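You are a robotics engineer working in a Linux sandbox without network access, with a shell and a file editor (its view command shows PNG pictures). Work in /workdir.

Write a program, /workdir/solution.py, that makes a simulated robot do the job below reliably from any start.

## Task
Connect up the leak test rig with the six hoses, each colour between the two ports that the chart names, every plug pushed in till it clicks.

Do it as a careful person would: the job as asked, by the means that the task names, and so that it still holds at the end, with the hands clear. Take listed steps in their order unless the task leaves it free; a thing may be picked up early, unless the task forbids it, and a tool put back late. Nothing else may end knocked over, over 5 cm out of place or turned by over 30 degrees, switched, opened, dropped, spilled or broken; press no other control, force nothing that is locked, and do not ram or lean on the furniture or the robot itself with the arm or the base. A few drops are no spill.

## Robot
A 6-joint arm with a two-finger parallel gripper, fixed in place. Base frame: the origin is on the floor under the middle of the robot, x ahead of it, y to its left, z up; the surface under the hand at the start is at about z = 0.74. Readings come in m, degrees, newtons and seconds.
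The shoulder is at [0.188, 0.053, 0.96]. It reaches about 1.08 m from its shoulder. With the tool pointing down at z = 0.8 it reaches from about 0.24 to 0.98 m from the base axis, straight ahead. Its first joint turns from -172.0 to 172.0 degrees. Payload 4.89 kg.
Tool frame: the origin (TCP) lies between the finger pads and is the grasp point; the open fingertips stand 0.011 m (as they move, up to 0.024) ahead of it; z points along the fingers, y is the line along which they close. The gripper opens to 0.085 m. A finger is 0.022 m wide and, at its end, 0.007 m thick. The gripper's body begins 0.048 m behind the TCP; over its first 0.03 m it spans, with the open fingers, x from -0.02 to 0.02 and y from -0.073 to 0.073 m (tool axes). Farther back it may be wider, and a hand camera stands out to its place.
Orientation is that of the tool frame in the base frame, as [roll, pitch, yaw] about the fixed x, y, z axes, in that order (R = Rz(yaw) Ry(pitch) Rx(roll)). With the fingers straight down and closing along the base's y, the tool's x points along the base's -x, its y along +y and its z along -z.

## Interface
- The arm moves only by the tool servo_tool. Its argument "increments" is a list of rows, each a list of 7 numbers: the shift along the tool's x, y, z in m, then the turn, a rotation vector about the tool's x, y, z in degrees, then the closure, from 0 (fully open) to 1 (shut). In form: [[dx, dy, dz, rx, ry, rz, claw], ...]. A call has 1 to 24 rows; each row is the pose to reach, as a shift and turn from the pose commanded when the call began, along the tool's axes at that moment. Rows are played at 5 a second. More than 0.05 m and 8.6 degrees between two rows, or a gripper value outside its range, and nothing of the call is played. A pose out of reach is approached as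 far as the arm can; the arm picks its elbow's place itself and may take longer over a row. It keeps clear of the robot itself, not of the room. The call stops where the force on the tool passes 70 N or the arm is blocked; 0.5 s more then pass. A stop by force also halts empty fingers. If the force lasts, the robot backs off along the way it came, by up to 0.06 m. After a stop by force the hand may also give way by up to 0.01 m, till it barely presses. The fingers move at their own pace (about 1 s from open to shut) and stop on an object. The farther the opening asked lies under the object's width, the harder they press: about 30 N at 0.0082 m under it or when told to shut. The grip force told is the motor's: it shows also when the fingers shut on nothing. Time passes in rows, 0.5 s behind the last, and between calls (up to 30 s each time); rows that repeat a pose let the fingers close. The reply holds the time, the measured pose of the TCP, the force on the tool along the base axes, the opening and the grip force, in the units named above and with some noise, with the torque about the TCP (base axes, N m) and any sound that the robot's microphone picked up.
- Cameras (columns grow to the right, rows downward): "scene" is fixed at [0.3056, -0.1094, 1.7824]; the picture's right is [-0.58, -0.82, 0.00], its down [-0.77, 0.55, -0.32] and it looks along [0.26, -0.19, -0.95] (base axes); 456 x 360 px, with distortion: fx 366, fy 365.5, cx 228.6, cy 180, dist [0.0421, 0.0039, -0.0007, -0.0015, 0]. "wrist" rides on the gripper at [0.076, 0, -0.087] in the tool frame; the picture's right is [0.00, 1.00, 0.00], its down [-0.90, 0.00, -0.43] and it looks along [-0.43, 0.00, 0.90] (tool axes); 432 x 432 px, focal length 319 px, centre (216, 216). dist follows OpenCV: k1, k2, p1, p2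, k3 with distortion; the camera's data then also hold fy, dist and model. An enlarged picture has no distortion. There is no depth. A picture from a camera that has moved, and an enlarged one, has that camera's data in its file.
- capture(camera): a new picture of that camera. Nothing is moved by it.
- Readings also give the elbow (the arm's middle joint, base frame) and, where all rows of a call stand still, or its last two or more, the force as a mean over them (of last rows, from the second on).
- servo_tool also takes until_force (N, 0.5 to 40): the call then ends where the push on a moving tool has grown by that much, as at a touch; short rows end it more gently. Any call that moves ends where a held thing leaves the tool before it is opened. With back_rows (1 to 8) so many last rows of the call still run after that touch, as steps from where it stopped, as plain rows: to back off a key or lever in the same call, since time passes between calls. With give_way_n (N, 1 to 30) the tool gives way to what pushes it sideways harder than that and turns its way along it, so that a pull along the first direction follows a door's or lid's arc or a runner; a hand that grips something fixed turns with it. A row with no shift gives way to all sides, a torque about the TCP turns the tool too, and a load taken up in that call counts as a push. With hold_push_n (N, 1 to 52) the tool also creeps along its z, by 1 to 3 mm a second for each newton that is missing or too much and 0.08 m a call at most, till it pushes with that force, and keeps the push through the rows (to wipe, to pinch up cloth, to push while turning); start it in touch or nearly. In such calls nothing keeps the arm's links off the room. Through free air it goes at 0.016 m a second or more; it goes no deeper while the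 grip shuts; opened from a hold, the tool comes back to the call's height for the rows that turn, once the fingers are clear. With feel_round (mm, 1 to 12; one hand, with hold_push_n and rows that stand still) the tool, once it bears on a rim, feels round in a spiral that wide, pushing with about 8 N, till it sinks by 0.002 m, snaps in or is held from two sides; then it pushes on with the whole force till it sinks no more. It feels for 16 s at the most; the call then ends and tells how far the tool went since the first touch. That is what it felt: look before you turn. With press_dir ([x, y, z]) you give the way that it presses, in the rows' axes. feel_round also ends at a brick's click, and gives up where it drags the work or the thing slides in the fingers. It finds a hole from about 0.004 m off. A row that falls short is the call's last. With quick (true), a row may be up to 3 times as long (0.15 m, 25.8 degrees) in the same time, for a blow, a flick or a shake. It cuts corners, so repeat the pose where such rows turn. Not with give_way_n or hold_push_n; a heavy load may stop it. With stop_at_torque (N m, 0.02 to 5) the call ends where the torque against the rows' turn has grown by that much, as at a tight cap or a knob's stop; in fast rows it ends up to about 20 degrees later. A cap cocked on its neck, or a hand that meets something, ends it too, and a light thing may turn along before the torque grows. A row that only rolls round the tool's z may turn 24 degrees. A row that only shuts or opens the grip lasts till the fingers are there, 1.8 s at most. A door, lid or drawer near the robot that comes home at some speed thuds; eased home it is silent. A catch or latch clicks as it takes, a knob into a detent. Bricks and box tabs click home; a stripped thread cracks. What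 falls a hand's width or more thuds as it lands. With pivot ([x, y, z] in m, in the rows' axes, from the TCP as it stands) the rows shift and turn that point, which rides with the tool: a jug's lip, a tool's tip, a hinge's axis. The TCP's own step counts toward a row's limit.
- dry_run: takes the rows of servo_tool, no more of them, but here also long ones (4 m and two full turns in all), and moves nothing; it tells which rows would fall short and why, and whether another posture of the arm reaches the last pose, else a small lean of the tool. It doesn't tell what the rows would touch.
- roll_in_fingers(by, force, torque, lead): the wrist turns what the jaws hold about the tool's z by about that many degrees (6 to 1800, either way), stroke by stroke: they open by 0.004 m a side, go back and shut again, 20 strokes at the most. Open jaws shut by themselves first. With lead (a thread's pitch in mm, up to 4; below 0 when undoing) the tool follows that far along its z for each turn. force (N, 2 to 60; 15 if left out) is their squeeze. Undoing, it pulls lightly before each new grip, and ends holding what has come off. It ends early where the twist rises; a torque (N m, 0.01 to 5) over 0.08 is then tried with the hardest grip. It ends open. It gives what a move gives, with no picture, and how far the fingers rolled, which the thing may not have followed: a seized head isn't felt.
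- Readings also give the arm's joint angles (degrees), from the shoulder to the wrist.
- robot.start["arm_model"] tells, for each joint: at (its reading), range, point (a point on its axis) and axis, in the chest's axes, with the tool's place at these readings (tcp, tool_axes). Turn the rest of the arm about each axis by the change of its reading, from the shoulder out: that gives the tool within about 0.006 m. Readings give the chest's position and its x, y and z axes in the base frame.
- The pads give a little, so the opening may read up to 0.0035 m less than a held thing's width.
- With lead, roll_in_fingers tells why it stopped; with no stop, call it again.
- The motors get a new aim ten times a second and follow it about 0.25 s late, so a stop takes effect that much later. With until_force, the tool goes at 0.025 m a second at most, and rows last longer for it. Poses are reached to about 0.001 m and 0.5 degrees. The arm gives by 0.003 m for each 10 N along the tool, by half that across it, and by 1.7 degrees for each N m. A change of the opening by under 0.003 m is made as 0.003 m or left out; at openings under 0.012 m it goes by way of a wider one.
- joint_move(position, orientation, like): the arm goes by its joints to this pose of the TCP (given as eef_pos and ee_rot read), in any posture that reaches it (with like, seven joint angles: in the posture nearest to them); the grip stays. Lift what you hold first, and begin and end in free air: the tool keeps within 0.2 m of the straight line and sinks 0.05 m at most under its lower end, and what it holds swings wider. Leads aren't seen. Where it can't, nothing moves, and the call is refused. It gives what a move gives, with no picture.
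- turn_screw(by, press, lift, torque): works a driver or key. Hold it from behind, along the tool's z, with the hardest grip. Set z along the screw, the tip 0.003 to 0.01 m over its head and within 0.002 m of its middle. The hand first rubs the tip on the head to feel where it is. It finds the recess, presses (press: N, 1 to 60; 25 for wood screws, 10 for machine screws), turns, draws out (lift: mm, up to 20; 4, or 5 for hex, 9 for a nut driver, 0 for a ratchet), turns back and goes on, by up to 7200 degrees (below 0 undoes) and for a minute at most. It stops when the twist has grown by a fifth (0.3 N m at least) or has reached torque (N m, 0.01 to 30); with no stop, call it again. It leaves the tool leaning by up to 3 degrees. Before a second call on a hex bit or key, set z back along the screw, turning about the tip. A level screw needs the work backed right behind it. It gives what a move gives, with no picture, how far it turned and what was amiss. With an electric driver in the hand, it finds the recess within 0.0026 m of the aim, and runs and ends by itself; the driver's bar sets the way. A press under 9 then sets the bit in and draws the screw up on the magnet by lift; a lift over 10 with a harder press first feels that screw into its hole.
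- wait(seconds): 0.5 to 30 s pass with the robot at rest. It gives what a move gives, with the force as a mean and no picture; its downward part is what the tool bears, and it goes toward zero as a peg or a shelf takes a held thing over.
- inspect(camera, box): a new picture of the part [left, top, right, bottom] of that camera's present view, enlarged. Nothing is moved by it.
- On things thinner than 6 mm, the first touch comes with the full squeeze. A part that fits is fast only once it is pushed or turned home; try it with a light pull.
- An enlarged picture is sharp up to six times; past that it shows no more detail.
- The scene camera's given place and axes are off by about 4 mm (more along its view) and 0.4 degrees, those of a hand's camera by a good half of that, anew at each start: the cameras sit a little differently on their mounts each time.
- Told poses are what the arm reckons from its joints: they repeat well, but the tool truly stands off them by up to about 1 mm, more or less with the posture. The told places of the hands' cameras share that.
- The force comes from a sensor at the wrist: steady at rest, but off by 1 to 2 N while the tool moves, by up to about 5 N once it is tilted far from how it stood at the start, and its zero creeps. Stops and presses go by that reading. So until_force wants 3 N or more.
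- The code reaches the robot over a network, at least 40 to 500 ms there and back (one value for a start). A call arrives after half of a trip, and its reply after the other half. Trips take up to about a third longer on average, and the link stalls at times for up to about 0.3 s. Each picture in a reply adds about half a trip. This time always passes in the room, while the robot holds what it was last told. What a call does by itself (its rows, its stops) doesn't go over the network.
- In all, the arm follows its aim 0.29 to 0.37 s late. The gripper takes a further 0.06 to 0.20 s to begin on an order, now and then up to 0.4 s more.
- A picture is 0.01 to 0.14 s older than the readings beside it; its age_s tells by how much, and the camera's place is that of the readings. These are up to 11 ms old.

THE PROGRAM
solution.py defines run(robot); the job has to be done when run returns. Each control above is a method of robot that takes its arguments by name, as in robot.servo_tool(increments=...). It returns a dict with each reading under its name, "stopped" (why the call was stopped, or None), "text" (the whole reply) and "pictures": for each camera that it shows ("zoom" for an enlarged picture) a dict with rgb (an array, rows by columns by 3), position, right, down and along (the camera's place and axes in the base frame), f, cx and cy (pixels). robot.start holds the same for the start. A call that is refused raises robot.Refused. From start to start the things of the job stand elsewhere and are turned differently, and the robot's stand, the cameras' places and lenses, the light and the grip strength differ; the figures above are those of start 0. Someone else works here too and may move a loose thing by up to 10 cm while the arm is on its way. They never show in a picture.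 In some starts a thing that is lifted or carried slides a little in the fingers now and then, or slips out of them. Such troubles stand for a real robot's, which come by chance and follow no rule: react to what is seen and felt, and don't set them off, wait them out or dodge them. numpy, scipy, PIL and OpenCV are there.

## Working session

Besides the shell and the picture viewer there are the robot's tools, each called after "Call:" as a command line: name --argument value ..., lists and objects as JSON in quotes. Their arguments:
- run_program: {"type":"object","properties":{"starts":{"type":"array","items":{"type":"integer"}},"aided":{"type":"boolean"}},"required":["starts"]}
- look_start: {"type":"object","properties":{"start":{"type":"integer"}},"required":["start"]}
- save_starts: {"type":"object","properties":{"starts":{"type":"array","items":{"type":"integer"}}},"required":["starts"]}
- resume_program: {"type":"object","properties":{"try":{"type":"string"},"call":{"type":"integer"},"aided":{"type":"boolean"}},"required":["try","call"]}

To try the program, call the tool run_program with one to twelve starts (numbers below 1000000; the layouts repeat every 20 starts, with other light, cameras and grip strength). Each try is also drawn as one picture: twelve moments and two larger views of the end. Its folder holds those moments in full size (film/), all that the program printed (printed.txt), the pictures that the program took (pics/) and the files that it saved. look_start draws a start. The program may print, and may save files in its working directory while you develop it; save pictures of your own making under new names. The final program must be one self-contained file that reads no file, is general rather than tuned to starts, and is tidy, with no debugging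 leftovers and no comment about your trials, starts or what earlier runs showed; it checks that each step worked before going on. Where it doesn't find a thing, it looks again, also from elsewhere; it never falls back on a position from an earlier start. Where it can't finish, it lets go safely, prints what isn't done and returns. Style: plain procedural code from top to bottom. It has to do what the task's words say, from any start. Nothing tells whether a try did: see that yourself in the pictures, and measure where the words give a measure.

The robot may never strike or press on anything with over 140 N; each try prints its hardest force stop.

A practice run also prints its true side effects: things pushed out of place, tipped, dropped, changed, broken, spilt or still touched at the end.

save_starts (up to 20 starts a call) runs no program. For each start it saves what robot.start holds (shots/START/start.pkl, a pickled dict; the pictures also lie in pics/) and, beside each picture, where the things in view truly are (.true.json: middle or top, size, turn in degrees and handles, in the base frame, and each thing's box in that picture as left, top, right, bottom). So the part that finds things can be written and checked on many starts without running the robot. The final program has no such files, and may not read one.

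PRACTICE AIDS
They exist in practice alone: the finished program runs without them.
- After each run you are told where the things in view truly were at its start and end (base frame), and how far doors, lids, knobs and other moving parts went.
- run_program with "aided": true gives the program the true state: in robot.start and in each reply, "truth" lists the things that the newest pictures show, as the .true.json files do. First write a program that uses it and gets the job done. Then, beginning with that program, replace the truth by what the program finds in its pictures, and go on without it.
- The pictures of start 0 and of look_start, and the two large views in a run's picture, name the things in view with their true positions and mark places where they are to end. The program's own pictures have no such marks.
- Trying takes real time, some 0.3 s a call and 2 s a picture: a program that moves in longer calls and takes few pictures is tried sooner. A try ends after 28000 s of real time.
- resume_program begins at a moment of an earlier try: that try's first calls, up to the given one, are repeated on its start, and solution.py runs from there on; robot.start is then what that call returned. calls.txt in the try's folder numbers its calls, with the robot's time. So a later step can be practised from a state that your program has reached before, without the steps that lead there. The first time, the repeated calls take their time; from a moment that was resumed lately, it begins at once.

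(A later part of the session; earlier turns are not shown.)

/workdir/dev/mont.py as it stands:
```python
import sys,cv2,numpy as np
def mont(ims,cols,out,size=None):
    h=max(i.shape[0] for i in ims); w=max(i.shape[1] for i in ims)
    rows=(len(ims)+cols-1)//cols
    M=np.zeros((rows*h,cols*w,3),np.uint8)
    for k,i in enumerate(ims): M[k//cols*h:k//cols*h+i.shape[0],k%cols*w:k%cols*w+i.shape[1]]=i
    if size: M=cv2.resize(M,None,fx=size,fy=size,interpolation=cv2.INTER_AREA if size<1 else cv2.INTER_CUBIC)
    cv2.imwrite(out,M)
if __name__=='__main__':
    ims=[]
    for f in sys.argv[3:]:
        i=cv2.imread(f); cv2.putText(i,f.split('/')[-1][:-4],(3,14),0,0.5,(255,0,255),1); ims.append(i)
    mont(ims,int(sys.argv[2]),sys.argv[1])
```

```bash
cd /workdir/dev; cat src/f_work.py
```

```text
# ---------------------------------------------------------------- gripping

def holding(S):
    return 0.012 < S["reply"]["opening"] < 0.0175


def above(target, height):
    p, R = target
    return p - R[:, 2] * 0.03 + UP * height, R


def close_on(S, target):
    """Go down to the grip gently and shut the fingers. False if they met something on the way."""
    p, R = target
    if not move(S, above(target, 0.0), until_force=6):
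        return False
    move(S, (p - R[:, 2] * 0.018, R), rest=0, until_force=5)
    move(S, target, step=0.002, until_force=4)
    note(S, "down", (p - pose(S)[0]) @ R * 1000)  #dbg
    if np.linalg.norm(pose(S)[0] - p) > 0.005:
        return False
    set_fingers(S, 0.0)
    note(S, "shut", S["reply"]["opening"], S["reply"]["grip_force"])  #dbg
    return True


def in_hand(S, plug):
    """The plug's place in the tool frame, once the fingers have centred it."""
    p, R = pose(S)
    at, axis = R.T @ (plug["at"] - p), R.T @ plug_axis(plug)
    return {"colour": plug["colour"], "at": at * [1, 0, 1], "axis": unit(axis * [1, 0, 1]), "roll": plug["roll"]}


def measure_plug(pictures, plug):
    """Fit the plug to near pictures, first trying the heights along the line in which it was spotted."""
    views = [(pic, weigh(pic, plug["colour"])) for pic in pictures]
    sight = plug["eye"] - plug["at"]
    guesses = [dict(plug, at=plug["at"] + sight / sight[2] * rise) for rise in np.arange(0, 0.045, 0.005)]
    plug = max(guesses, key=lambda guess: sum(plug_support(*view, guess) for view in views))
    return fit_plug(views, plug, [heading(plug["yaw"]), heading(plug["yaw"] + 90), UP], ["yaw", "pitch", "roll"])


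def best_grip(S, pictures, plug):
    grips = plug_grips(S, pictures, plug) if plug["least"] > 0.3 else []
    note(S, "grip cost", grips[0][0] if grips else None)  #dbg
    return next((target for cost, target in grips if cost < 0.45 and reaches(S, target)), None)


def pick(S, plug, fussy):
    """Measure the plug from near by and take it. Gives its place in the hand, or None."""
    pictures = []
    for side in (0.08, -0.08):
        p, R = aim(S, plug["at"], S["yaw"], 18, 0.27, 10)
        move(S, (p + heading(S["yaw"] + 90) * side, R))
        pictures.append(sort_pixels(S, look(S, plug["at"], 0.12)))
    plug = measure_plug(pictures, plug)
    keep(S, "close", pictures=pictures, plugs=[plug])  #dbg
    note(S, "close", plug)  #dbg
    weighed_down = plug["pitch"] > 5
    target = None if fussy and weighed_down else best_grip(S, pictures, plug)
    S["opening"] = GRIP_OPENING
    if target is None or not move(S, above(target, 0.12), above(target, 0.05)):
        return None
    pictures.append(sort_pixels(S, look(S, plug["at"], 0.1)))
    plug = measure_plug(pictures, plug)
    keep(S, "above", pictures=pictures, plugs=[plug])  #dbg
    note(S, "above", plug)  #dbg
    target = best_grip(S, pictures, plug)
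    return in_hand(S, plug) if target and close_on(S, target) and holding(S) else None


def grip_seated(S, plug):
    """Take a plug that sticks in its port."""
    target = grip_pose(plug, 15, 0.004)
    S["opening"] = GRIP_OPENING
    arrived = move(S, above(target, 0.12), above(target, 0.03))
    return in_hand(S, plug) if arrived and close_on(S, target) and holding(S) else None


def let_go(S):
    if S["opening"] == 0:
        set_fingers(S, max(GRIP_OPENING, S["reply"]["opening"] + 0.008))
    p, R = pose(S)
    q = p - R[:, 2] * 0.04 if p[2] < CLEAR_Z else p
    move(S, (q, R), (np.r_[q[:2], max(q[2], CLEAR_Z)] - heading(S["yaw"]) * 0.03, R))


def put_down(S):
    """Lay whatever the fingers hold on the table, away from the rig, and rise."""
    if S["opening"] == 0 and S["reply"]["opening"] > 0.003:
        shift(S, -heading(S["yaw"]) * max(0.0, 0.11 - rig_place(S, pose(S)[0])[1]), until_force=15)
        shift(S, UP * min(0.0, TABLE_Z + 0.05 - pose(S)[0][2]), until_force=6)
        shift(S, UP * min(0.0, TABLE_Z + 0.029 - pose(S)[0][2]), step=0.002, until_force=4)
    let_go(S)


# ---------------------------------------------------------------- carrying and pushing in

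GIVE = 0.00046
SEAT_DEPTH = 0.0123


def tool_for(held, point, yaw):
    """The tool pose that holds the plug level and heading yaw, with its middle at the point."""
    top = unit(np.cross(held["axis"], [0, 1, 0]))
    local = np.array([held["axis"], np.cross(top, held["axis"]), top])
    R = np.column_stack([heading(yaw), heading(yaw + 90), UP]) @ local
    return point - R @ held["at"], R


def held_plug(S, held):
    p, R = pose(S)
    axis = R @ held["axis"]
    return {"colour": held["colour"], "at": p + R @ held["at"], "yaw": yaw_of(axis),
            "pitch": np.degrees(np.arcsin(axis[2])), "roll": held["roll"]}


def carry(S, held, port, landing):
    """Bring the held plug before its port. With a landing, the hose is lifted clear and lowered there first."""
    def spot(along, out, height):
        return tool_for(held, rig_point(S, along, out, TABLE_Z + height), S["yaw"])

    along, out = rig_place(S, held_plug(S, held)["at"])
    if not move(S, above(pose(S), 0.0), above(pose(S), 0.04), until_force=7):
        return False
    if landing:
        S["landings"].append((held["colour"], *landing))
        if not (move(S, spot(along, max(out, 0.14), HANG_HEIGHT), until_force=7)
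                and move(S, spot(*landing, HANG_HEIGHT), step=0.02, rest=3)
                and move(S, spot(*landing, 0.1), spot(port_along(S, port), 0.07, 0.09), step=0.015)):
            return False
    elif not move(S, spot(port_along(S, port), 0.07, 0.1), until_force=7):
        return False
    return holding(S)


def check_hand(S, held, hole, touched):
    """See from before the port how the plug sits in the fingers and where the hole is. Gives both."""
    ahead, side = heading(S["yaw"]), heading(S["yaw"] + 90)
    move(S, tool_for(held, hole - ahead * (TIP + 0.02), S["yaw"]), rest=2, until_force=8)
    guess = held_plug(S, held)
    pic = look(S, guess["at"] + ahead * 0.015, 0.07)
    pic["kinds"] = pixel_kinds(S, pic)

    def penalty(plug):
        sunk = 0.0 if touched else (plug["at"][2] - guess["at"][2]) / 0.001
        return 0.003 * sunk ** 2 + 0.0001 * (plug["pitch"] - guess["pitch"]) ** 2

    shifts = [side, UP] if touched else [side, UP, ahead, unit(guess["at"] - pic["at"])]
    plug = fit_plug([(pic, weigh(pic, held["colour"]))], guess, shifts, ["pitch", "roll"], penalty)
    rings = [on_plane(pic, centre, hole, ahead) for centre, _ in find_rings(pic)]
    keep(S, "hand2" if touched else "hand", pictures=[pic], plugs=[plug], guess=guess, hole=hole)  #dbg
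    note(S, "hand %.2f" % plug["score"], (plug["at"] - guess["at"]) @ np.column_stack([ahead, side, UP]) * 1000, plug["pitch"] - guess["pitch"], plug["roll"])  #dbg
    note(S, "rings", *[(ring - hole) @ np.column_stack([side, UP]) * 1000 for ring in rings])  #dbg
    p, R = pose(S)
    held = dict(held, at=R.T @ (plug["at"] - p), axis=R.T @ plug_axis(plug), roll=plug["roll"], score=plug["score"])
    return held, next((ring for ring in rings if np.linalg.norm(ring - hole) < 0.004), hole)


def pushback(S):
    return (S["idle"] - S["reply"]["wrist_force"]) @ heading(S["yaw"])


def line_up(S, held, point):
    """Hold the tip just before the point, and note the force that the wrist reads there."""
    target = tool_for(held, point - heading(S["yaw"]) * (TIP + 0.005), S["yaw"])
    move(S, target, until_force=6)
    move(S, target, rest=2)
    S["idle"], S["heard"] = np.array(S["reply"]["wrist_force"]), ""


def press(S, limit):
    """Step toward the panel until the plug snaps in or pushes back with the limit."""
    for _ in range(18):
        if "snap" in S["heard"] or pushback(S) > limit or not shift(S, heading(S["yaw"]) * 0.002, rest=2):
            break
    return "snap" in S["heard"]


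def ease_to(S, force):
    shift(S, heading(S["yaw"]) * GIVE * (force - pushback(S)), step=0.003, rest=2)


def tip_depth(S, held, hole):
    return (held_plug(S, held)["at"] - hole) @ heading(S["yaw"]) + TIP


def rock_in(S, hole):
    """Try a plug that binds in its port at slightly different angles."""
    ease_to(S, 4)
    p, R = pose(S)
    side = heading(S["yaw"] + 90)
    for turn in (3 * side, -3 * side, 3 * UP, -3 * UP, 6 * side, -6 * side):
        Q = Rotation.from_rotvec(turn, degrees=True).as_matrix()
        move(S, (hole + Q @ (p - hole), Q @ R), rest=2)
        note(S, "ROCK", turn.round())  #dbg
        if press(S, 21):
            return True
        ease_to(S, 4)
    return False


def drive_home(S, held, hole):
    """Push until the snap, feeling for the hole if the tip meets the rim, and try the plug with a light pull."""
    if not press(S, 11) and tip_depth(S, held, hole) < 0.003:
        ease_to(S, 3)
        shift(S, np.zeros(3), hold_push_n=12, feel_round=4, press_dir=(pose(S)[1].T @ heading(S["yaw"])).tolist())
        note(S, "felt depth %.1f" % (tip_depth(S, held, hole) * 1000), S["reply"].get("the tool went since the first touch"))  #dbg
    home = tip_depth(S, held, hole) > 0.003 and (press(S, 23) or rock_in(S, hole))
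    note(S, "push depth %.1f" % (tip_depth(S, held, hole) * 1000), pushback(S), S["reply"]["wrist_force"] - S["idle"], S["reply"]["torque"])  #dbg
    ease_to(S, 0)
    if home:
        ease_to(S, -4)
        note(S, "pull 0 %.1f depth %.1f" % (pushback(S), tip_depth(S, held, hole) * 1000))  #dbg
        home = tip_depth(S, held, hole) > SEAT_DEPTH - 0.003
        ease_to(S, 0)
    return home


def push_in(S, held, port):
    """Touch the panel to learn how far the tip stands out, line the plug up by sight and push it home."""
    ahead, hole = heading(S["yaw"]), S["ports"][port]
    for _ in range(3):
        held, hole = check_hand(S, held, hole, False)
        if held["score"] < 0.2 or not holding(S):
            return False
        line_up(S, held, hole + UP * 0.007)
        press(S, 2.5)
        note(S, "touch depth %.1f" % (tip_depth(S, held, hole) * 1000), pushback(S))  #dbg
        held["at"] = held["at"] - pose(S)[1].T @ ahead * tip_depth(S, held, hole)
        shift(S, -ahead * 0.008)
        held, hole = check_hand(S, held, hole, True)
        line_up(S, held, hole)
        if drive_home(S, held, hole):
            return True
        shift(S, -ahead * (tip_depth(S, held, hole) + 0.012), step=0.005)
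    return False


def connect(S, held, port, landing):
    if not (held and carry(S, held, port, landing) and push_in(S, held, port)):
        note(S, "FAILED")  #dbg
        put_down(S)
        return False
    S["seated"][port] = held["colour"]
    let_go(S)
    return True


# ---------------------------------------------------------------- freeing a plug that can't be gripped

def lay_again(S, pictures, colour):
    """Draw a hose's only connected plug, and lower the hose so that its free plug lands elsewhere."""
    port = next(port for port in S["chart"][colour] if port in S["seated"])
    held = grip_seated(S, seated_plug(S, port, colour))
    if held:
        del S["seated"][port]
        shift(S, -heading(S["yaw"]) * 0.03, step=0.003, until_force=25)
    _, port, landing = plan_landing(S, pictures, colour, 1 if port == min(S["chart"][colour]) else -1)
    connect(S, held, port, landing)


def hose_grips(S, pictures, colour, plug):
    """(cost, tool pose) for the stretches where the hose lies on the table, best near the plug."""
    points = rig_point(S, *np.meshgrid(np.arange(-0.3, S["length"] + 0.25, 0.0015), np.arange(0.04, 0.42, 0.0015)),
                       TABLE_Z + 0.004)
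    kinds = np.array([kinds_at(pic, points) for pic in pictures])
    own = (kinds == KINDS.index(colour)).sum(0)
    points = points[(own > 0) & (own > 0.6 * (kinds != UNSEEN).sum(0))]
    grips = []
    for point in points[::max(1, len(points) // 80)]:
        near = points[np.linalg.norm(points - point, axis=1) < 0.012]
        spread, axes = np.linalg.eigh(np.cov(near[:, :2].T)) if len(near) > 25 else (np.ones(2), None)
        if spread[0] < 0.0025 ** 2 and spread[1] > 0.005 ** 2:
            yaw = S["yaw"] + (yaw_of(axes[:, 1]) - S["yaw"] + 90) % 180 - 90
            target = grip_pose({"at": near.mean(0), "yaw": yaw, "pitch": 0.0}, 0, 0.0)
            distance = np.linalg.norm(point - plug["at"]) if plug else 0.06
            if not hits_rig(S, target):
                grips.append((crowding(pictures, target, 0.006) + abs(distance - 0.06)
                              + 0.3 * misses_at(S, colour, point), target))
    return sorted(grips, key=lambda grip: grip[0])


def drag_hose(S, pictures, colour, plugs):
    """Take the hose itself and draw it to where its plug has more room."""
    plug = plugs[S["rescues"].count(colour) % len(plugs)] if plugs else None
    target = next((target for _, target in hose_grips(S, pictures, colour, plug)[:8] if reaches(S, target)), None)
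    if target is None:
        return
    grip = np.array(rig_place(S, target[0]))
    tail = np.array(rig_place(S, plug["at"])) if plug else grip - [0, 0.06]
    anchors = [(port_along(S, port), 0.0) for port in S["chart"][colour] if port in S["seated"]]
    options = []
    for length in (0.06, 0.1, 0.14):
        for turn in range(-75, 76, 25):
            goal = grip + length * heading(yaw_of(grip - tail) + turn)[:2]
            end = goal + unit(tail - goal) * np.linalg.norm(tail - grip)
            stray = max(0, 0.08 - end[1], goal[1] - 0.32, abs(goal[0] - S["length"] / 2) - S["length"] / 2 - 0.12,
                        *(np.linalg.norm(goal - anchor) - 0.22 for anchor in anchors))
            options.append((clutter(S, pictures, colour, *end) + 0.3 * length + 10 * stray, tuple(goal)))
    goal = rig_point(S, *min(options)[1], target[0][2])
    note(S, "DRAG", grip, min(options))  #dbg
    S["misses"].append((colour, target[0]))
    S["opening"] = GRIP_OPENING
    if move(S, above(target, 0.12), above(target, 0.02)) and close_on(S, target) and S["reply"]["opening"] > 0.002:
        move(S, above(target, 0.01), above((goal, target[1]), 0.01), until_force=6)
    put_down(S)


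def free_plug(S, pictures, colour, plugs):
    if len(open_ports(S, colour)) == 1 and S["rescues"].count(colour) % 3 != 2:
        note(S, "RELAY")  #dbg
        lay_again(S, pictures, colour)
    else:
        drag_hose(S, pictures, colour, plugs)
    S["rescues"].append(colour)


# ---------------------------------------------------------------- the whole job

def check_seats(S):
    """Look at every connected plug, push again those that stand out and strike off those that are gone."""
    S["opening"] = FULL_OPENING
    ahead, doubtful = heading(S["yaw"]), []
    for port, colour in sorted(S["seated"].items()):
        seat = seated_plug(S, port, colour)
        move(S, aim(S, seat["at"], S["yaw"], 25, 0.26, 10))
        pic = look(S, seat["at"], 0.08)
        pic["kinds"] = pixel_kinds(S, pic)
        views = [(pic, weigh(pic, colour))]
        guess = max((dict(seat, at=seat["at"] - ahead * gap) for gap in np.arange(0, 0.015, 0.002)),
                    key=lambda guess: plug_support(*views[0], guess))
        plug = fit_plug(views, guess, [ahead, heading(S["yaw"] + 90)], ["yaw", "roll"], steps=(1, 0.5))
        keep(S, "seat", pictures=[pic], plugs=[plug])  #dbg
        note(S, "seat", port, plug["score"], (seat["at"] - plug["at"]) @ ahead * 1000)  #dbg
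    return not doubtful


def run(robot):
    camera = robot.start["pictures"]["wrist"]
    S = {"robot": robot, "reply": robot.start, "opening": FULL_OPENING, "mount": np.zeros(6), "heard": "",
         "seated": {}, "misses": [], "landings": [], "rescues": []}
    (p, R), (position, axes) = pose(S), told_camera(camera)
    S["camera"] = dict(camera, at=R.T @ (position - p), axes=R.T @ axes)
    if not (measure_rig(S) or measure_rig(S)):
        print("Nothing is connected: the rig's ports were not found.")
        return
    S["chart"] = read_chart(S)
    for _ in range(26):
        if len(S["seated"]) == PORT_COUNT and check_seats(S):
            break
        pictures, plugs = survey(S)
        job = choose(S, pictures, plugs)
        colour, plug = job["colour"], job["plug"]
        note(S, "CHOSE", colour, job.get("port"), job.get("landing") and np.round(job["landing"], 2))  #dbg
        if plug is None:
            free_plug(S, pictures, colour, plugs[colour])
            continue
        fussy = job["landing"] is not None and not any(c == colour for c, _ in S["misses"])
        if not connect(S, pick(S, plug, fussy), job["port"], job["landing"]):
            S["misses"].append((colour, plug["at"]))
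    survey(S)  #dbg
    print(len(S["seated"]), [c for c, _ in S["misses"]], S["rescues"])  #dbg
```

```bash
cd /workdir/dev; cat sm.py v.py v2.py lib.py ed.py load.py t2.py; ls ../runs; python3 sm.py 015_start8,015_start15
```

```text
# one line per attempt
import sys,re
for d in sys.argv[1].split(','):
    print('==',d); cur=''; prev=''; n=0; seats=[]
    def flush():
        global cur,prev
        if cur and ('-f' not in sys.argv or 'FAIL' in cur or '!' in cur): print(cur)
        cur=''
    for l in open(f'/workdir/runs/{d}/log.txt'):
        w=l.split(); k=w[1]; r=' '.join(w[2:])
        if k=='adjust': print('adjust',r)
        elif k=='keep': n=w[2]
        elif k=='CHOSE': flush(); cur='#%s %s:'%(n,r)
        elif k=='close': cur+=' '+' '.join(w[3:])
        elif k=='grip': cur+=' c'+w[3][:4]
        elif k=='seat': seats.append('%.2f/%.1f'%(float(w[3]),float(w[4])))
        elif k=='down' and float(re.findall(r'-?[\d.]+',r)[2])>1.5: cur+=' !down'+re.findall(r'-?[\d.]+',r)[2]
        elif k=='hand': x=[float(v) for v in re.findall(r'-?[\d.]+(?:e-\d+)?',r)]; cur+=' | h%.2f(%.1f,%.1f,%.1f,p%.0f)'%tuple(x[:5])
        elif k=='rings' and not r: cur+=' noring'
        elif k in('touch','felt','push'): cur+=' %s%s'%(k[0],w[3])
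        elif k=='pull': cur+=' pull%s'%w[3]
        elif k=='mv':
            if 'snap' in l: cur+=' S'
            if 'pop' in l: cur+=' !POP'
            if 'thud' in l: cur+=' !thud'
            if 'stopped' in l and ("'until_force': 7" in l or "'until_force': 8" in l or "'until_force'" not in l) and 'feel' not in l: cur+=' !stop:'+l[l.index('stopped'):].strip()[15:45]
        elif k.isupper(): cur+=' '+k+(' '+r if k!='FAILED' else '')
    flush(); print('seats',*seats)
# v.py run cols scale sel[,sel] [k]   sel = tag or number or a-b
from lib import *
ims=[]
for d in sys.argv[1].split(','):
  for k in kept(d):
    for s in sys.argv[4].split(','):
        if s==k['tag'] or s==str(k['n']) or ('-' in s and int(s.split('-')[0])<=k['n']<=int(s.split('-')[1])):
            ims+=tiles(k,draw='n' not in sys.argv[5:])
            if 'k' in sys.argv[5:]: ims+=tiles(k,True)
mont(ims[:48],int(sys.argv[2]),'/workdir/pics/a.png',float(sys.argv[3]))
# last survey of runs as a stitched top view
from lib import *
def top(k,res=0.0013):
    k=dec(k); S=k['S']; A,O=np.meshgrid(np.arange(-0.22,0.76,res),np.arange(-0.04,0.33,res)); P=rig_point(S,A,O,0.747)
    out=np.zeros(A.shape+(3,),np.uint8); best=np.full(A.shape,9.)
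    for p in k['pictures']:
        px=project(p,P).astype(np.float32); im=bright(p['rgb'],S)
        for q in k.get('plugs',[]): im=outline(im,plug_picture(p,q))
        d=np.abs(A-rig_place(S,p['at'])[0])+9*((px<0)|(px>431)).any(2); m=d<best; best[m]=d[m]
        out[m]=cv2.remap(im,px,None,cv2.INTER_LINEAR)[m]
    out=np.ascontiguousarray(out[...,::-1]); cv2.putText(out,'%d'%k['n'],(3,out.shape[0]-8),0,0.6,(0,0,255),2); return out
if __name__=='__main__':
    ims=[]
    for a in sys.argv[1].split(','):
        d,_,sel=a.partition(':'); L=[k for k in kept(d) if k['tag']=='survey']
        L=L[-1:] if not sel else L if sel=='all' else [k for k in L if str(k['n']) in sel.split('+')]
        for k in L: im=top(k); cv2.putText(im,d[4:],(60,im.shape[0]-8),0,0.6,(0,0,255),2); ims.append(im)
    mont(ims[:16],2,'/workdir/pics/a.png',float(sys.argv[2]) if len(sys.argv)>2 else None)
import glob,pickle,sys,os
sys.path.insert(0,'/workdir/dev')
for f in sorted(glob.glob('/workdir/dev/src/*.py')):
    if 'z_dbg' not in f: exec(compile(open(f).read(),f,'exec'))
from vis import *
from mont import mont
np.set_printoptions(precision=4,suppress=True,linewidth=200)
def note(*a,**k): pass
keep=note
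def rundir(d): return d if os.path.isdir(d) else '/workdir/runs/'+d
def kept(d):
    L=[]
    with open(rundir(d)+'/keep.pkl','rb') as o:
        while True:
            try: k=pickle.load(o)
            except EOFError: break
            L.append(k)
    return L
def dec(k):
    k['pictures']=[dict(p,rgb=cv2.imdecode(p['rgb'],1),kinds=None if p['kinds'] is None else cv2.imdecode(p['kinds'],0)) if p['rgb'].ndim<3 else p for p in k['pictures']]
    k['S']['reply']=k['reply']
    return k
def tiles(k,kinds=False,draw=True):
    out=[]
    for p in dec(k)['pictures']:
        im=bright(p['rgb'],k['S']) if not kinds else PAL[p['kinds']]
        for q in k.get('plugs',[]) if draw else []: im=outline(im,plug_picture(p,q))
        im=np.ascontiguousarray(im[::-1,::-1,::-1]); cv2.putText(im,'%d %s'%(k['n'],k['tag']),(3,420),0,0.6,(0,0,255),2); out.append(im)
    return out
def sub(f,a,b):
    f='/workdir/dev/src/'+f
    t=open(f).read(); assert t.count(a)==1,(f,a,t.count(a)); open(f,'w').write(t.replace(a,b))
def func(f,name,new):
    import re
    f='/workdir/dev/src/'+f
    t=open(f).read(); i=t.index('\ndef '+name+'(')+1
    m=re.search(r'\n\n\n(?=\S)',t[i:]); j=i+m.start()+1 if m else len(t)
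    open(f,'w').write(t[:i]+new.strip('\n')+'\n'+t[j:])
import glob,json,pickle,sys,numpy as np,cv2
sys.path.insert(0,'/workdir/dev')
from mont import mont
def load_pics(d):
    L=[]
    for f in sorted(glob.glob(f'/workdir/runs/{d}/pics/*.png')):
        if '000_' in f or 'scene' in f: continue
        p=json.load(open(f[:-3]+'json')); p['rgb']=cv2.imread(f)[...,::-1].copy(); p['file']=f
        u,_,vt=np.linalg.svd(np.column_stack([p['right'],p['down'],p['along']])); p['told']=(np.array(p['position']),u@vt); p['at'],p['axes']=p['told']; L.append(p)
    return L
def survey(d):
    L=load_pics(d)
    k=[i for i,p in enumerate(L) if abs(p['f']-318.9*432/320)<2][0]
    for i,p in enumerate(L): p['tag']='chart' if i==k else 'over' if k<i<=k+3 else 'plug' if i>k else ('lab' if p['f']>400 else 'cal') if i>=k-9 else 'scan'
    return L
RUNS=['009_start%d'%i for i in (0,2,4,5,6,8,13)]+['010_start%d'%i for i in (1,3,10,14,15,18)]
def truth(d):
    return [t for t in json.load(open('/workdir/shots/%d/pics/000_scene.true.json'%(int(d.split('start')[1])%20)))['things'] if 'plug' in t['name']]
from load import *
for f in ('core','ring0','see'): exec(open(f'/workdir/dev/p_{f}.py').read())
PAL=np.uint8([[0,0,255],[0,128,255],[0,255,255],[0,180,0],[255,60,0],[0,0,0],[255,0,255],[255,255,255],[140,140,140],[80,80,80]])
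ims=[]
for d,k in (('009_start0',('over',2)),('010_start10',('over',2)),('010_start15',('over',2)),('009_start13',('over',0)),('010_start18',('over',2)),('010_start1',('plug',7)),('010_start10',('plug',1)),('010_start14',('plug',3)),('010_start15',('plug',4)),('010_start3',('plug',1))):
    L=survey(d); S=pickle.load(open(f'/workdir/runs/{d}/cal.pkl','rb'))
    p=calibrated([p for p in L if p['tag']==k[0]][k[1]],S['mount'])
    ims.append(np.vstack([p['rgb'][...,::-1],PAL[pixel_kinds(S,p)]]))
mont(ims,5,'/workdir/pics/a.png',0.8)
002_start1
003_start0
004_start0
005_start0
006_start8
007_start10
007_start13
007_start7
008_start8
009_start0
009_start1
009_start10
009_start13
009_start14
009_start15
009_start2
009_start3
009_start4
009_start5
009_start6
009_start8
010_start1
010_start10
010_start14
010_start15
010_start18
010_start3
011_start0
012_start0
012_start14
012_start15
012_start8
013_start0
014_start0
015_start0
015_start14
015_start15
015_start8
== 015_start8
adjust 49 0.553 [ 1.224 -2.245 -4.26 4.639 6.713 -3.28 ] [0.772 0.27 0.781] -0.011 0.539
#2 black 9 [0.54 0.2 ]: 0.90/0.87 s0.432 d0.060 z0.7465 yaw16 pitch0.0 roll4 c0.00 c0.00 | h0.85(0.6,0.5,0.3,p0) t0.3 | h0.86(0.0,0.2,0.5,p-0) S p12.3 pull-6.4
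#7 black 11 None: 0.90/0.88 s0.596 d0.136 z0.7482 yaw-63 pitch-3.5 roll4 c0.11 c0.00 | h0.87(2.1,1.0,0.3,p1) t0.5 | h0.89(-0.0,-0.2,0.2,p-1) S p13.0 pull-5.0
#12 red 3 [0.15 0.1 ]: 0.88/0.87 s0.129 d0.077 z0.7480 yaw24 pitch-0.5 roll2 c0.00 c0.00 | h0.87(0.9,1.0,-0.4,p1) t0.7 | h0.85(-0.0,-0.2,0.5,p0) S p13.1 pull-6.4
#17 red 0 None: 0.79/0.79 s0.083 d0.186 z0.7510 yaw69 pitch-11.5 roll2 c0.81 FAILED
#19 red 0 None: 0.77/0.77 s0.083 d0.185 z0.7510 yaw70 pitch-10.0 roll2 c0.81 FAILED
#21 red None None: RELAY  !POP | h0.88(0.3,0.5,-0.6,p1) t1.4 | h0.84(0.0,0.5,0.2,p0) S p12.4 pull-6.3
#24 red 0 None: 0.67/0.60 s0.055 d0.168 z0.7483 yaw65 pitch-7.0 roll56 c0.59 FAILED
#26 red 0 None: 0.68/0.64 s0.055 d0.168 z0.7488 yaw66 pitch-0.5 roll0 c0.51 FAILED
#28 red None None: RELAY  !POP | h0.89(-0.4,0.5,-0.7,p3) t1.5 | h0.86(0.0,0.2,1.5,p-0) S p12.4 pull-3.7
#31 red None None: DRAG [0.141 0.196] (np.float64(0.13878441773542474), (np.float64(0.21644973748802843), np.float64(0.07748084997790958)))
#32 red 0 None: 0.89/0.89 s0.062 d0.101 z0.7497 yaw50 pitch-2.0 roll46 c0.43 c0.35 !down1.926 | h0.79(2.8,0.5,-0.0,p5) t2.2 | h0.78(-0.0,-0.2,1.5,p-1) S p13.0 pull-6.7
#37 green 7 [0.35 0.1 ]: 0.84/0.82 s0.183 d0.154 z0.7483 yaw-110 pitch-1.0 roll0 c0.04 c0.00 !stop:3: the held thing left the too FAILED
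#40 yellow 1 [0.16 0.2 ]: 0.88/0.88 s0.299 d0.053 z0.7477 yaw2 pitch-0.5 roll-34 c0.00 c0.00 | h0.85(1.1,1.0,-0.6,p0) t0.3 | h0.86(0.0,0.0,-0.2,p-0) S p13.0 pull-2.5
#45 yellow 4 None: 0.83/0.76 s0.217 d0.172 z0.7485 yaw-78 pitch-1.5 roll78 c0.23 c0.14 !down7.774 FAILED
#48 yellow 4 None: 0.83/0.76 s0.217 d0.172 z0.7495 yaw-79 pitch-2.0 roll76 c0.23 c0.14 !down6.974 FAILED
#51 yellow None None: RELAY  !POP | h0.85(0.0,0.7,-0.6,p1) t1.1 | h0.85(0.0,0.2,1.0,p0) S p12.9 pull-5.8
#54 yellow None None: RELAY  !POP | h0.86(1.5,1.0,-0.9,p3) t2.6 | h0.83(0.0,0.0,1.8,p-0) S p12.8 pull-2.6
#57 yellow 4 None: 0.81/0.77 s0.159 d0.173 z0.7505 yaw-72 pitch-1.5 roll74 c0.50 FAILED
#59 yellow 4 None: 0.81/0.75 s0.159 d0.173 z0.7508 yaw-71 pitch-3.0 roll-44 c0.50 FAILED
#61 yellow 4 None: 0.80/0.74 s0.159 d0.173 z0.7505 yaw-72 pitch-1.0 roll78 c0.50 FAILED
#63 yellow None None: DRAG [0.129 0.182] (np.float64(0.16654545890715503), (np.float64(0.05196813895373398), np.float64(0.0647776242857492)))
#64 yellow 4 None: 0.91/0.89 s0.119 d0.059 z0.7497 yaw-17 pitch-2.0 roll14 c0.03 c0.00 | h0.83(1.2,1.2,-1.0,p4) t0.0 | h0.83(-0.0,-0.2,0.2,p-1) S p13.0 pull-8.7
#69 blue 2 [0.2 0.2]: 0.88/0.85 s0.011 d0.176 z0.7480 yaw74 pitch-1.0 roll0 c0.24 c0.07 | h0.89(1.3,0.7,-0.7,p1) t0.8 | h0.88(0.0,0.0,0.2,p0) S p12.8 pull-2.2
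#74 blue 6 None: 0.86/0.85 s0.250 d0.159 z0.7483 yaw-70 pitch-1.5 roll18 c0.21 c0.00 | h0.73(3.2,1.2,-0.2,p2) t0.9 | h0.72(0.0,0.2,0.8,p-0) S p13.1 pull-3.9
#79 orange 8 [0.38 0.1 ]: 0.90/0.90 s0.441 d0.164 z0.7478 yaw0 pitch0.0 roll0 c0.33 c0.32 | h0.75(3.0,0.7,-0.8,p0) noring t2.5 | h0.70(-0.0,-0.2,1.5,p0) noring S p13.0 pull-7.4
#84 orange 10 None: 0.91/0.91 s0.506 d0.077 z0.7478 yaw-39 pitch0.0 roll12 c0.00 c0.00 !stop:3: the held thing left the too FAILED
seats
== 015_start15
adjust 50 0.479 [ 1.199 -1.441 -4.944 0.648 -1.92 -0.211] [0.719 0.021 0.781] 0.055 0.538
#2 green 7 [0.35 0.18]: 0.89/0.88 s0.257 d0.126 z0.7470 yaw-2 pitch0.0 roll2 c0.00 c0.00 | h0.84(2.3,1.4,-1.2,p1) t2.4 | h0.82(0.0,-0.2,2.0,p-1) S p12.3 pull-6.0
#7 green 5 None: 0.86/0.86 s0.212 d0.095 z0.7483 yaw50 pitch1.5 roll-10 c0.00 c0.00 | h0.81(1.8,1.0,-0.9,p1) t2.6 | h0.79(0.0,0.0,2.0,p-2) S p13.0 pull-3.2
#12 red 3 [0.15 0.18]: 0.87/0.86 s0.132 d0.067 z0.7468 yaw-14 pitch-0.5 roll0 c0.00 c0.00 | h0.86(2.1,0.9,-1.0,p1) t1.9 | h0.83(0.0,0.0,1.8,p-1) S p12.9 pull-6.2
#17 red 0 None: 0.89/0.88 s0.024 d0.096 z0.7478 yaw48 pitch-0.5 roll-6 c0.00 c0.00 | h0.77(0.9,0.7,-0.9,p2) t1.9 | h0.76(0.0,0.2,1.5,p-2) S p12.9 pull-0.8
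#22 yellow 4 [0.19 0.1 ]: 0.86/0.83 s0.380 d0.033 z0.7490 yaw23 pitch-4.5 roll22 c0.04 c0.04 !thud !stop:6: the held thing left the too FAILED
#25 yellow 4 [0.19 0.18]: 0.88/0.88 s0.389 d0.077 z0.7500 yaw34 pitch-7.0 roll10 c0.00 c0.00 | h0.84(1.4,1.0,-0.9,p0) t1.6 | h0.82(0.0,0.0,0.8,p0) S p13.0 pull-2.0
#30 yellow 1 None: 0.77/0.70 s0.047 d0.175 z0.7482 yaw60 pitch1.0 roll0 c0.30 c0.27 !down3.521 FAILED
#33 yellow 1 None: 0.80/0.77 s0.039 d0.172 z0.7478 yaw69 pitch0.0 roll0 c0.44 c0.30 !down3.749 FAILED
#36 yellow None None: RELAY  !POP | h0.81(-0.4,1.2,-0.2,p1) t0.5 | h0.80(0.0,0.0,0.0,p0) S p12.5 pull-3.6
#39 yellow 1 None: 0.87/0.87 s0.056 d0.101 z0.7475 yaw36 pitch0.0 roll-4 c0.00 c0.00 | h0.81(0.6,1.2,-0.5,p0) t1.0 | h0.81(0.0,0.2,0.2,p0) S p13.1 pull-4.1
#44 black 11 [0.54 0.18]: 0.87/0.85 s0.482 d0.123 z0.7460 yaw-46 pitch0.0 roll12 c0.00 c0.00 | h0.86(1.2,1.0,0.6,p1) t0.1 | h0.87(0.0,0.0,0.5,p-1) S p13.0 pull-6.9
#49 black 9 None: 0.88/0.87 s0.406 d0.095 z0.7480 yaw47 pitch-2.0 roll-4 c0.00 c0.00 | h0.82(-0.2,0.8,0.5,p2) t0.3 | h0.84(0.0,0.5,0.5,p-1) S p13.0 pull-2.9
#54 orange 10 [0.5 0.18]: 0.89/0.89 s0.628 d0.072 z0.7472 yaw-12 pitch-1.0 roll36 c0.00 c0.00 | h0.85(1.3,1.2,-0.3,p0) t0.6 | h0.83(0.0,0.0,0.5,p0) S p13.0 pull-3.8
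#59 orange 8 None: 0.82/0.73 s0.360 d0.109 z0.7480 yaw54 pitch-1.0 roll-12 c0.04 c0.01 | h0.79(-0.1,0.7,-0.3,p2) t0.6 | h0.76(-0.0,-0.2,1.0,p0) S p13.1 pull-4.3
#64 blue 6 [0.31 0.1 ]: 0.82/0.81 s-0.078 d0.134 z0.7490 yaw0 pitch8.0 roll62 FAILED
#66 blue 6 [0.31 0.1 ]: 0.83/0.82 s-0.078 d0.134 z0.7488 yaw0 pitch8.5 roll0 c0.40 c0.16 | h0.83(0.9,1.2,-0.6,p1) t0.6 | h0.81(-0.0,-0.2,0.5,p-0) S p13.0 pull-2.9
#71 blue None None: RELAY  !POP | h0.77(-0.1,1.2,-0.8,p2) t1.2 | h0.77(0.0,0.0,1.0,p-0) S p12.0 pull-4.3
#74 blue 2 None: 0.68/0.67 s0.336 d0.043 z0.7910 yaw-55 pitch6.0 roll104 cNone FAILED
#76 blue None None: RELAY  !POP | h0.77(-1.3,1.2,-0.7,p2) t0.5 | h0.78(-0.0,-0.2,0.2,p-0) S p12.9 pull-2.8
#79 blue None None: DRAG [0.246 0.163] (np.float64(0.1668879024099898), (np.float64(0.2415890844140727), np.float64(0.2225945348058047))) !down3.9
#80 blue 2 None: 0.86/0.85 s0.281 d0.031 z0.7488 yaw-7 pitch0.5 roll-6 cNone FAILED
#82 blue None None: RELAY  !POP | h0.71(-3.7,1.4,-1.5,p2) t-1.7 | h0.76(0.0,0.0,-1.0,p1) S p13.0 pull-5.0
#85 blue 2 None: 0.81/0.76 s0.185 d0.171 z0.7475 yaw81 pitch-2.0 roll48 c0.22 c0.00 | h0.86(0.7,1.0,-0.8,p0) t2.2 | h0.79(-0.0,0.2,2.0,p0) S p13.0 pull-3.2
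seats 0.81/1.5 0.93/1.0 0.88/1.0 0.88/1.5 0.93/2.0 0.89/1.5 0.75/1.5 0.85/2.0 0.89/1.0 0.84/1.5 0.94/1.5 0.92/1.5
```

```bash
cd /workdir/dev; python3 v2.py 015_start8:1+6+11+16+23+30+31+36+39+44+53+56+63+68+78+83 1.0
```

```text
(no output)
```

View /workdir/pics/a.png

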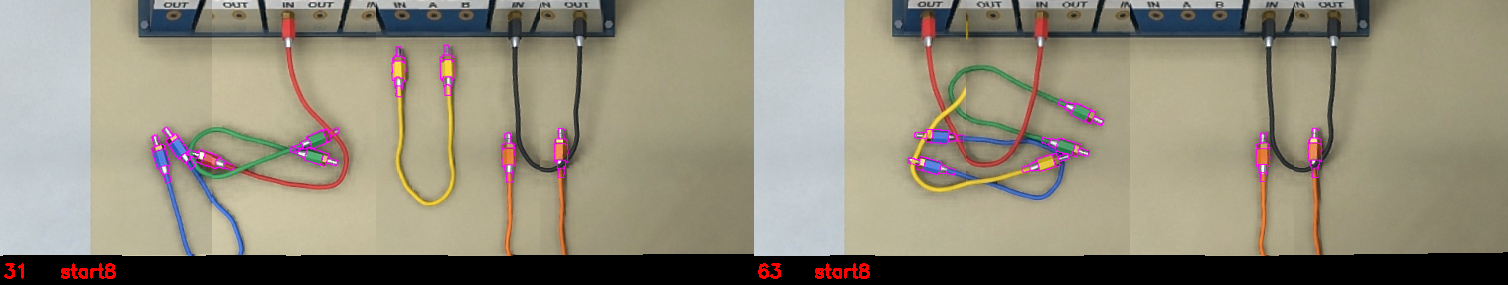

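```bash
cd /workdir/dev; python3 v2.py 015_start8:2+12+17+24+32+37+40+45+54+57+64+69+74+79 1.0
```

```text
(no output)
```

View /workdir/pics/a.png

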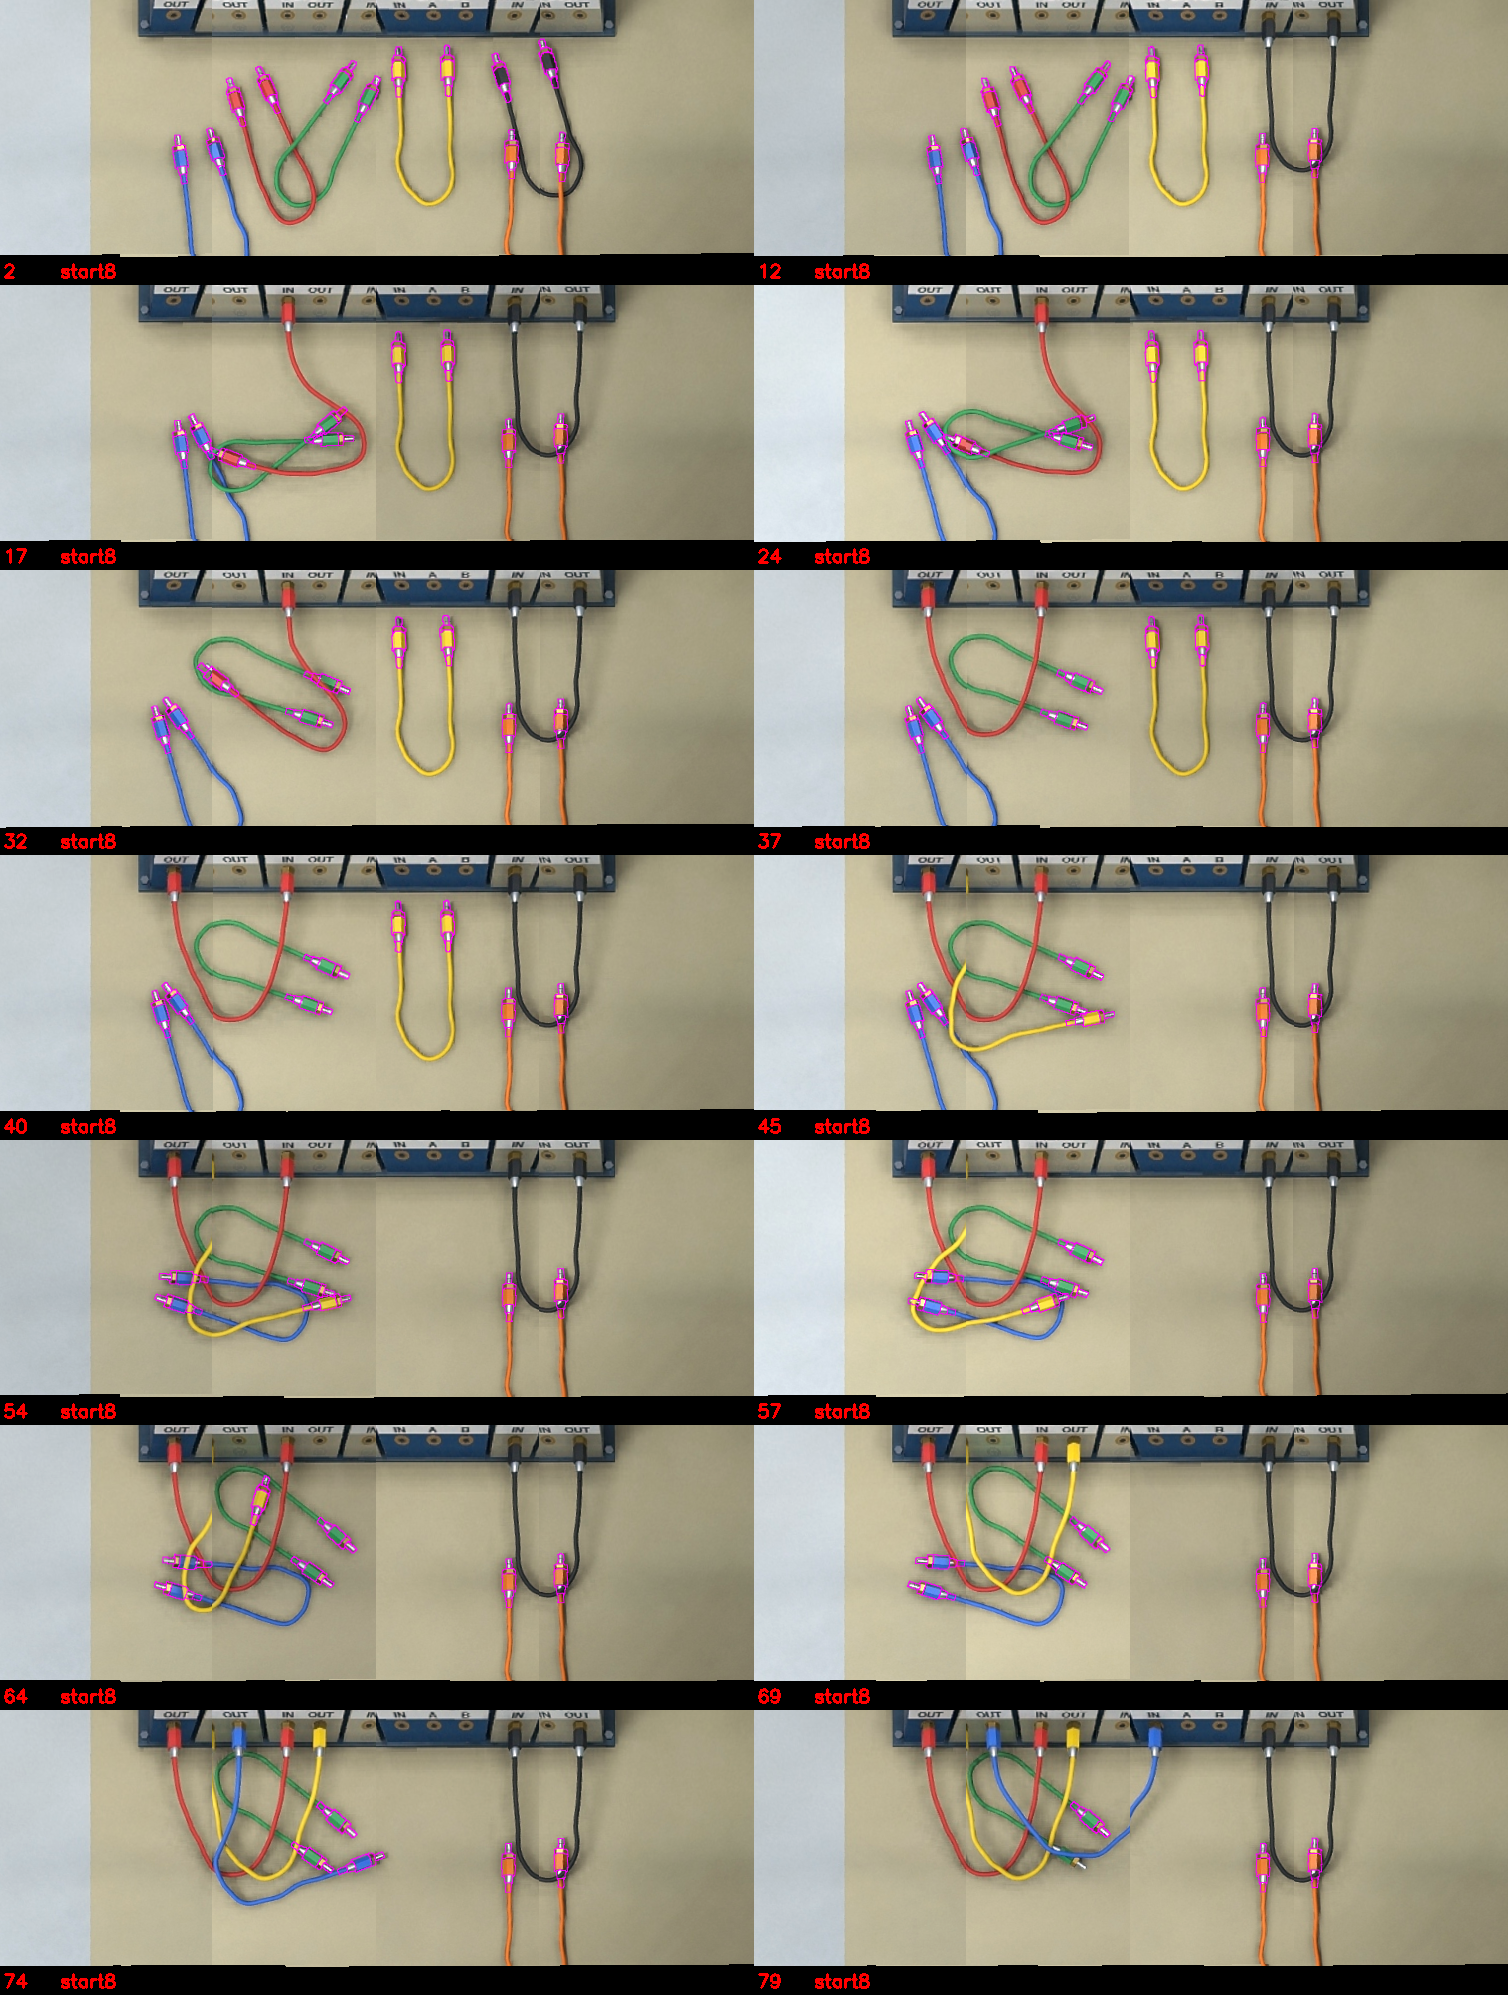

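```bash
cd /workdir/dev; python3 -c "
from mont import mont
import cv2,json,collections
ims=[]
names=collections.Counter()
for i in range(20):
    im=cv2.imread(f'/workdir/shots/{i}/pics/000_scene.png'); cv2.putText(im,str(i),(3,25),0,0.9,(0,0,255),2); ims.append(im)
    for t in json.load(open(f'/workdir/shots/{i}/pics/000_scene.true.json'))['things']: names[t['name']]+=1
print(names)
mont(ims,4,'/workdir/pics/a.png',1.0)
"
```

```text
Counter({'red hose plug': 40, 'yellow hose plug': 40, 'blue hose plug': 40, 'green hose plug': 40, 'orange hose plug': 40, 'red hose': 20, 'yellow hose': 20, 'blue hose': 20, 'green hose': 20, 'orange hose': 20, 'black hose': 20})
```

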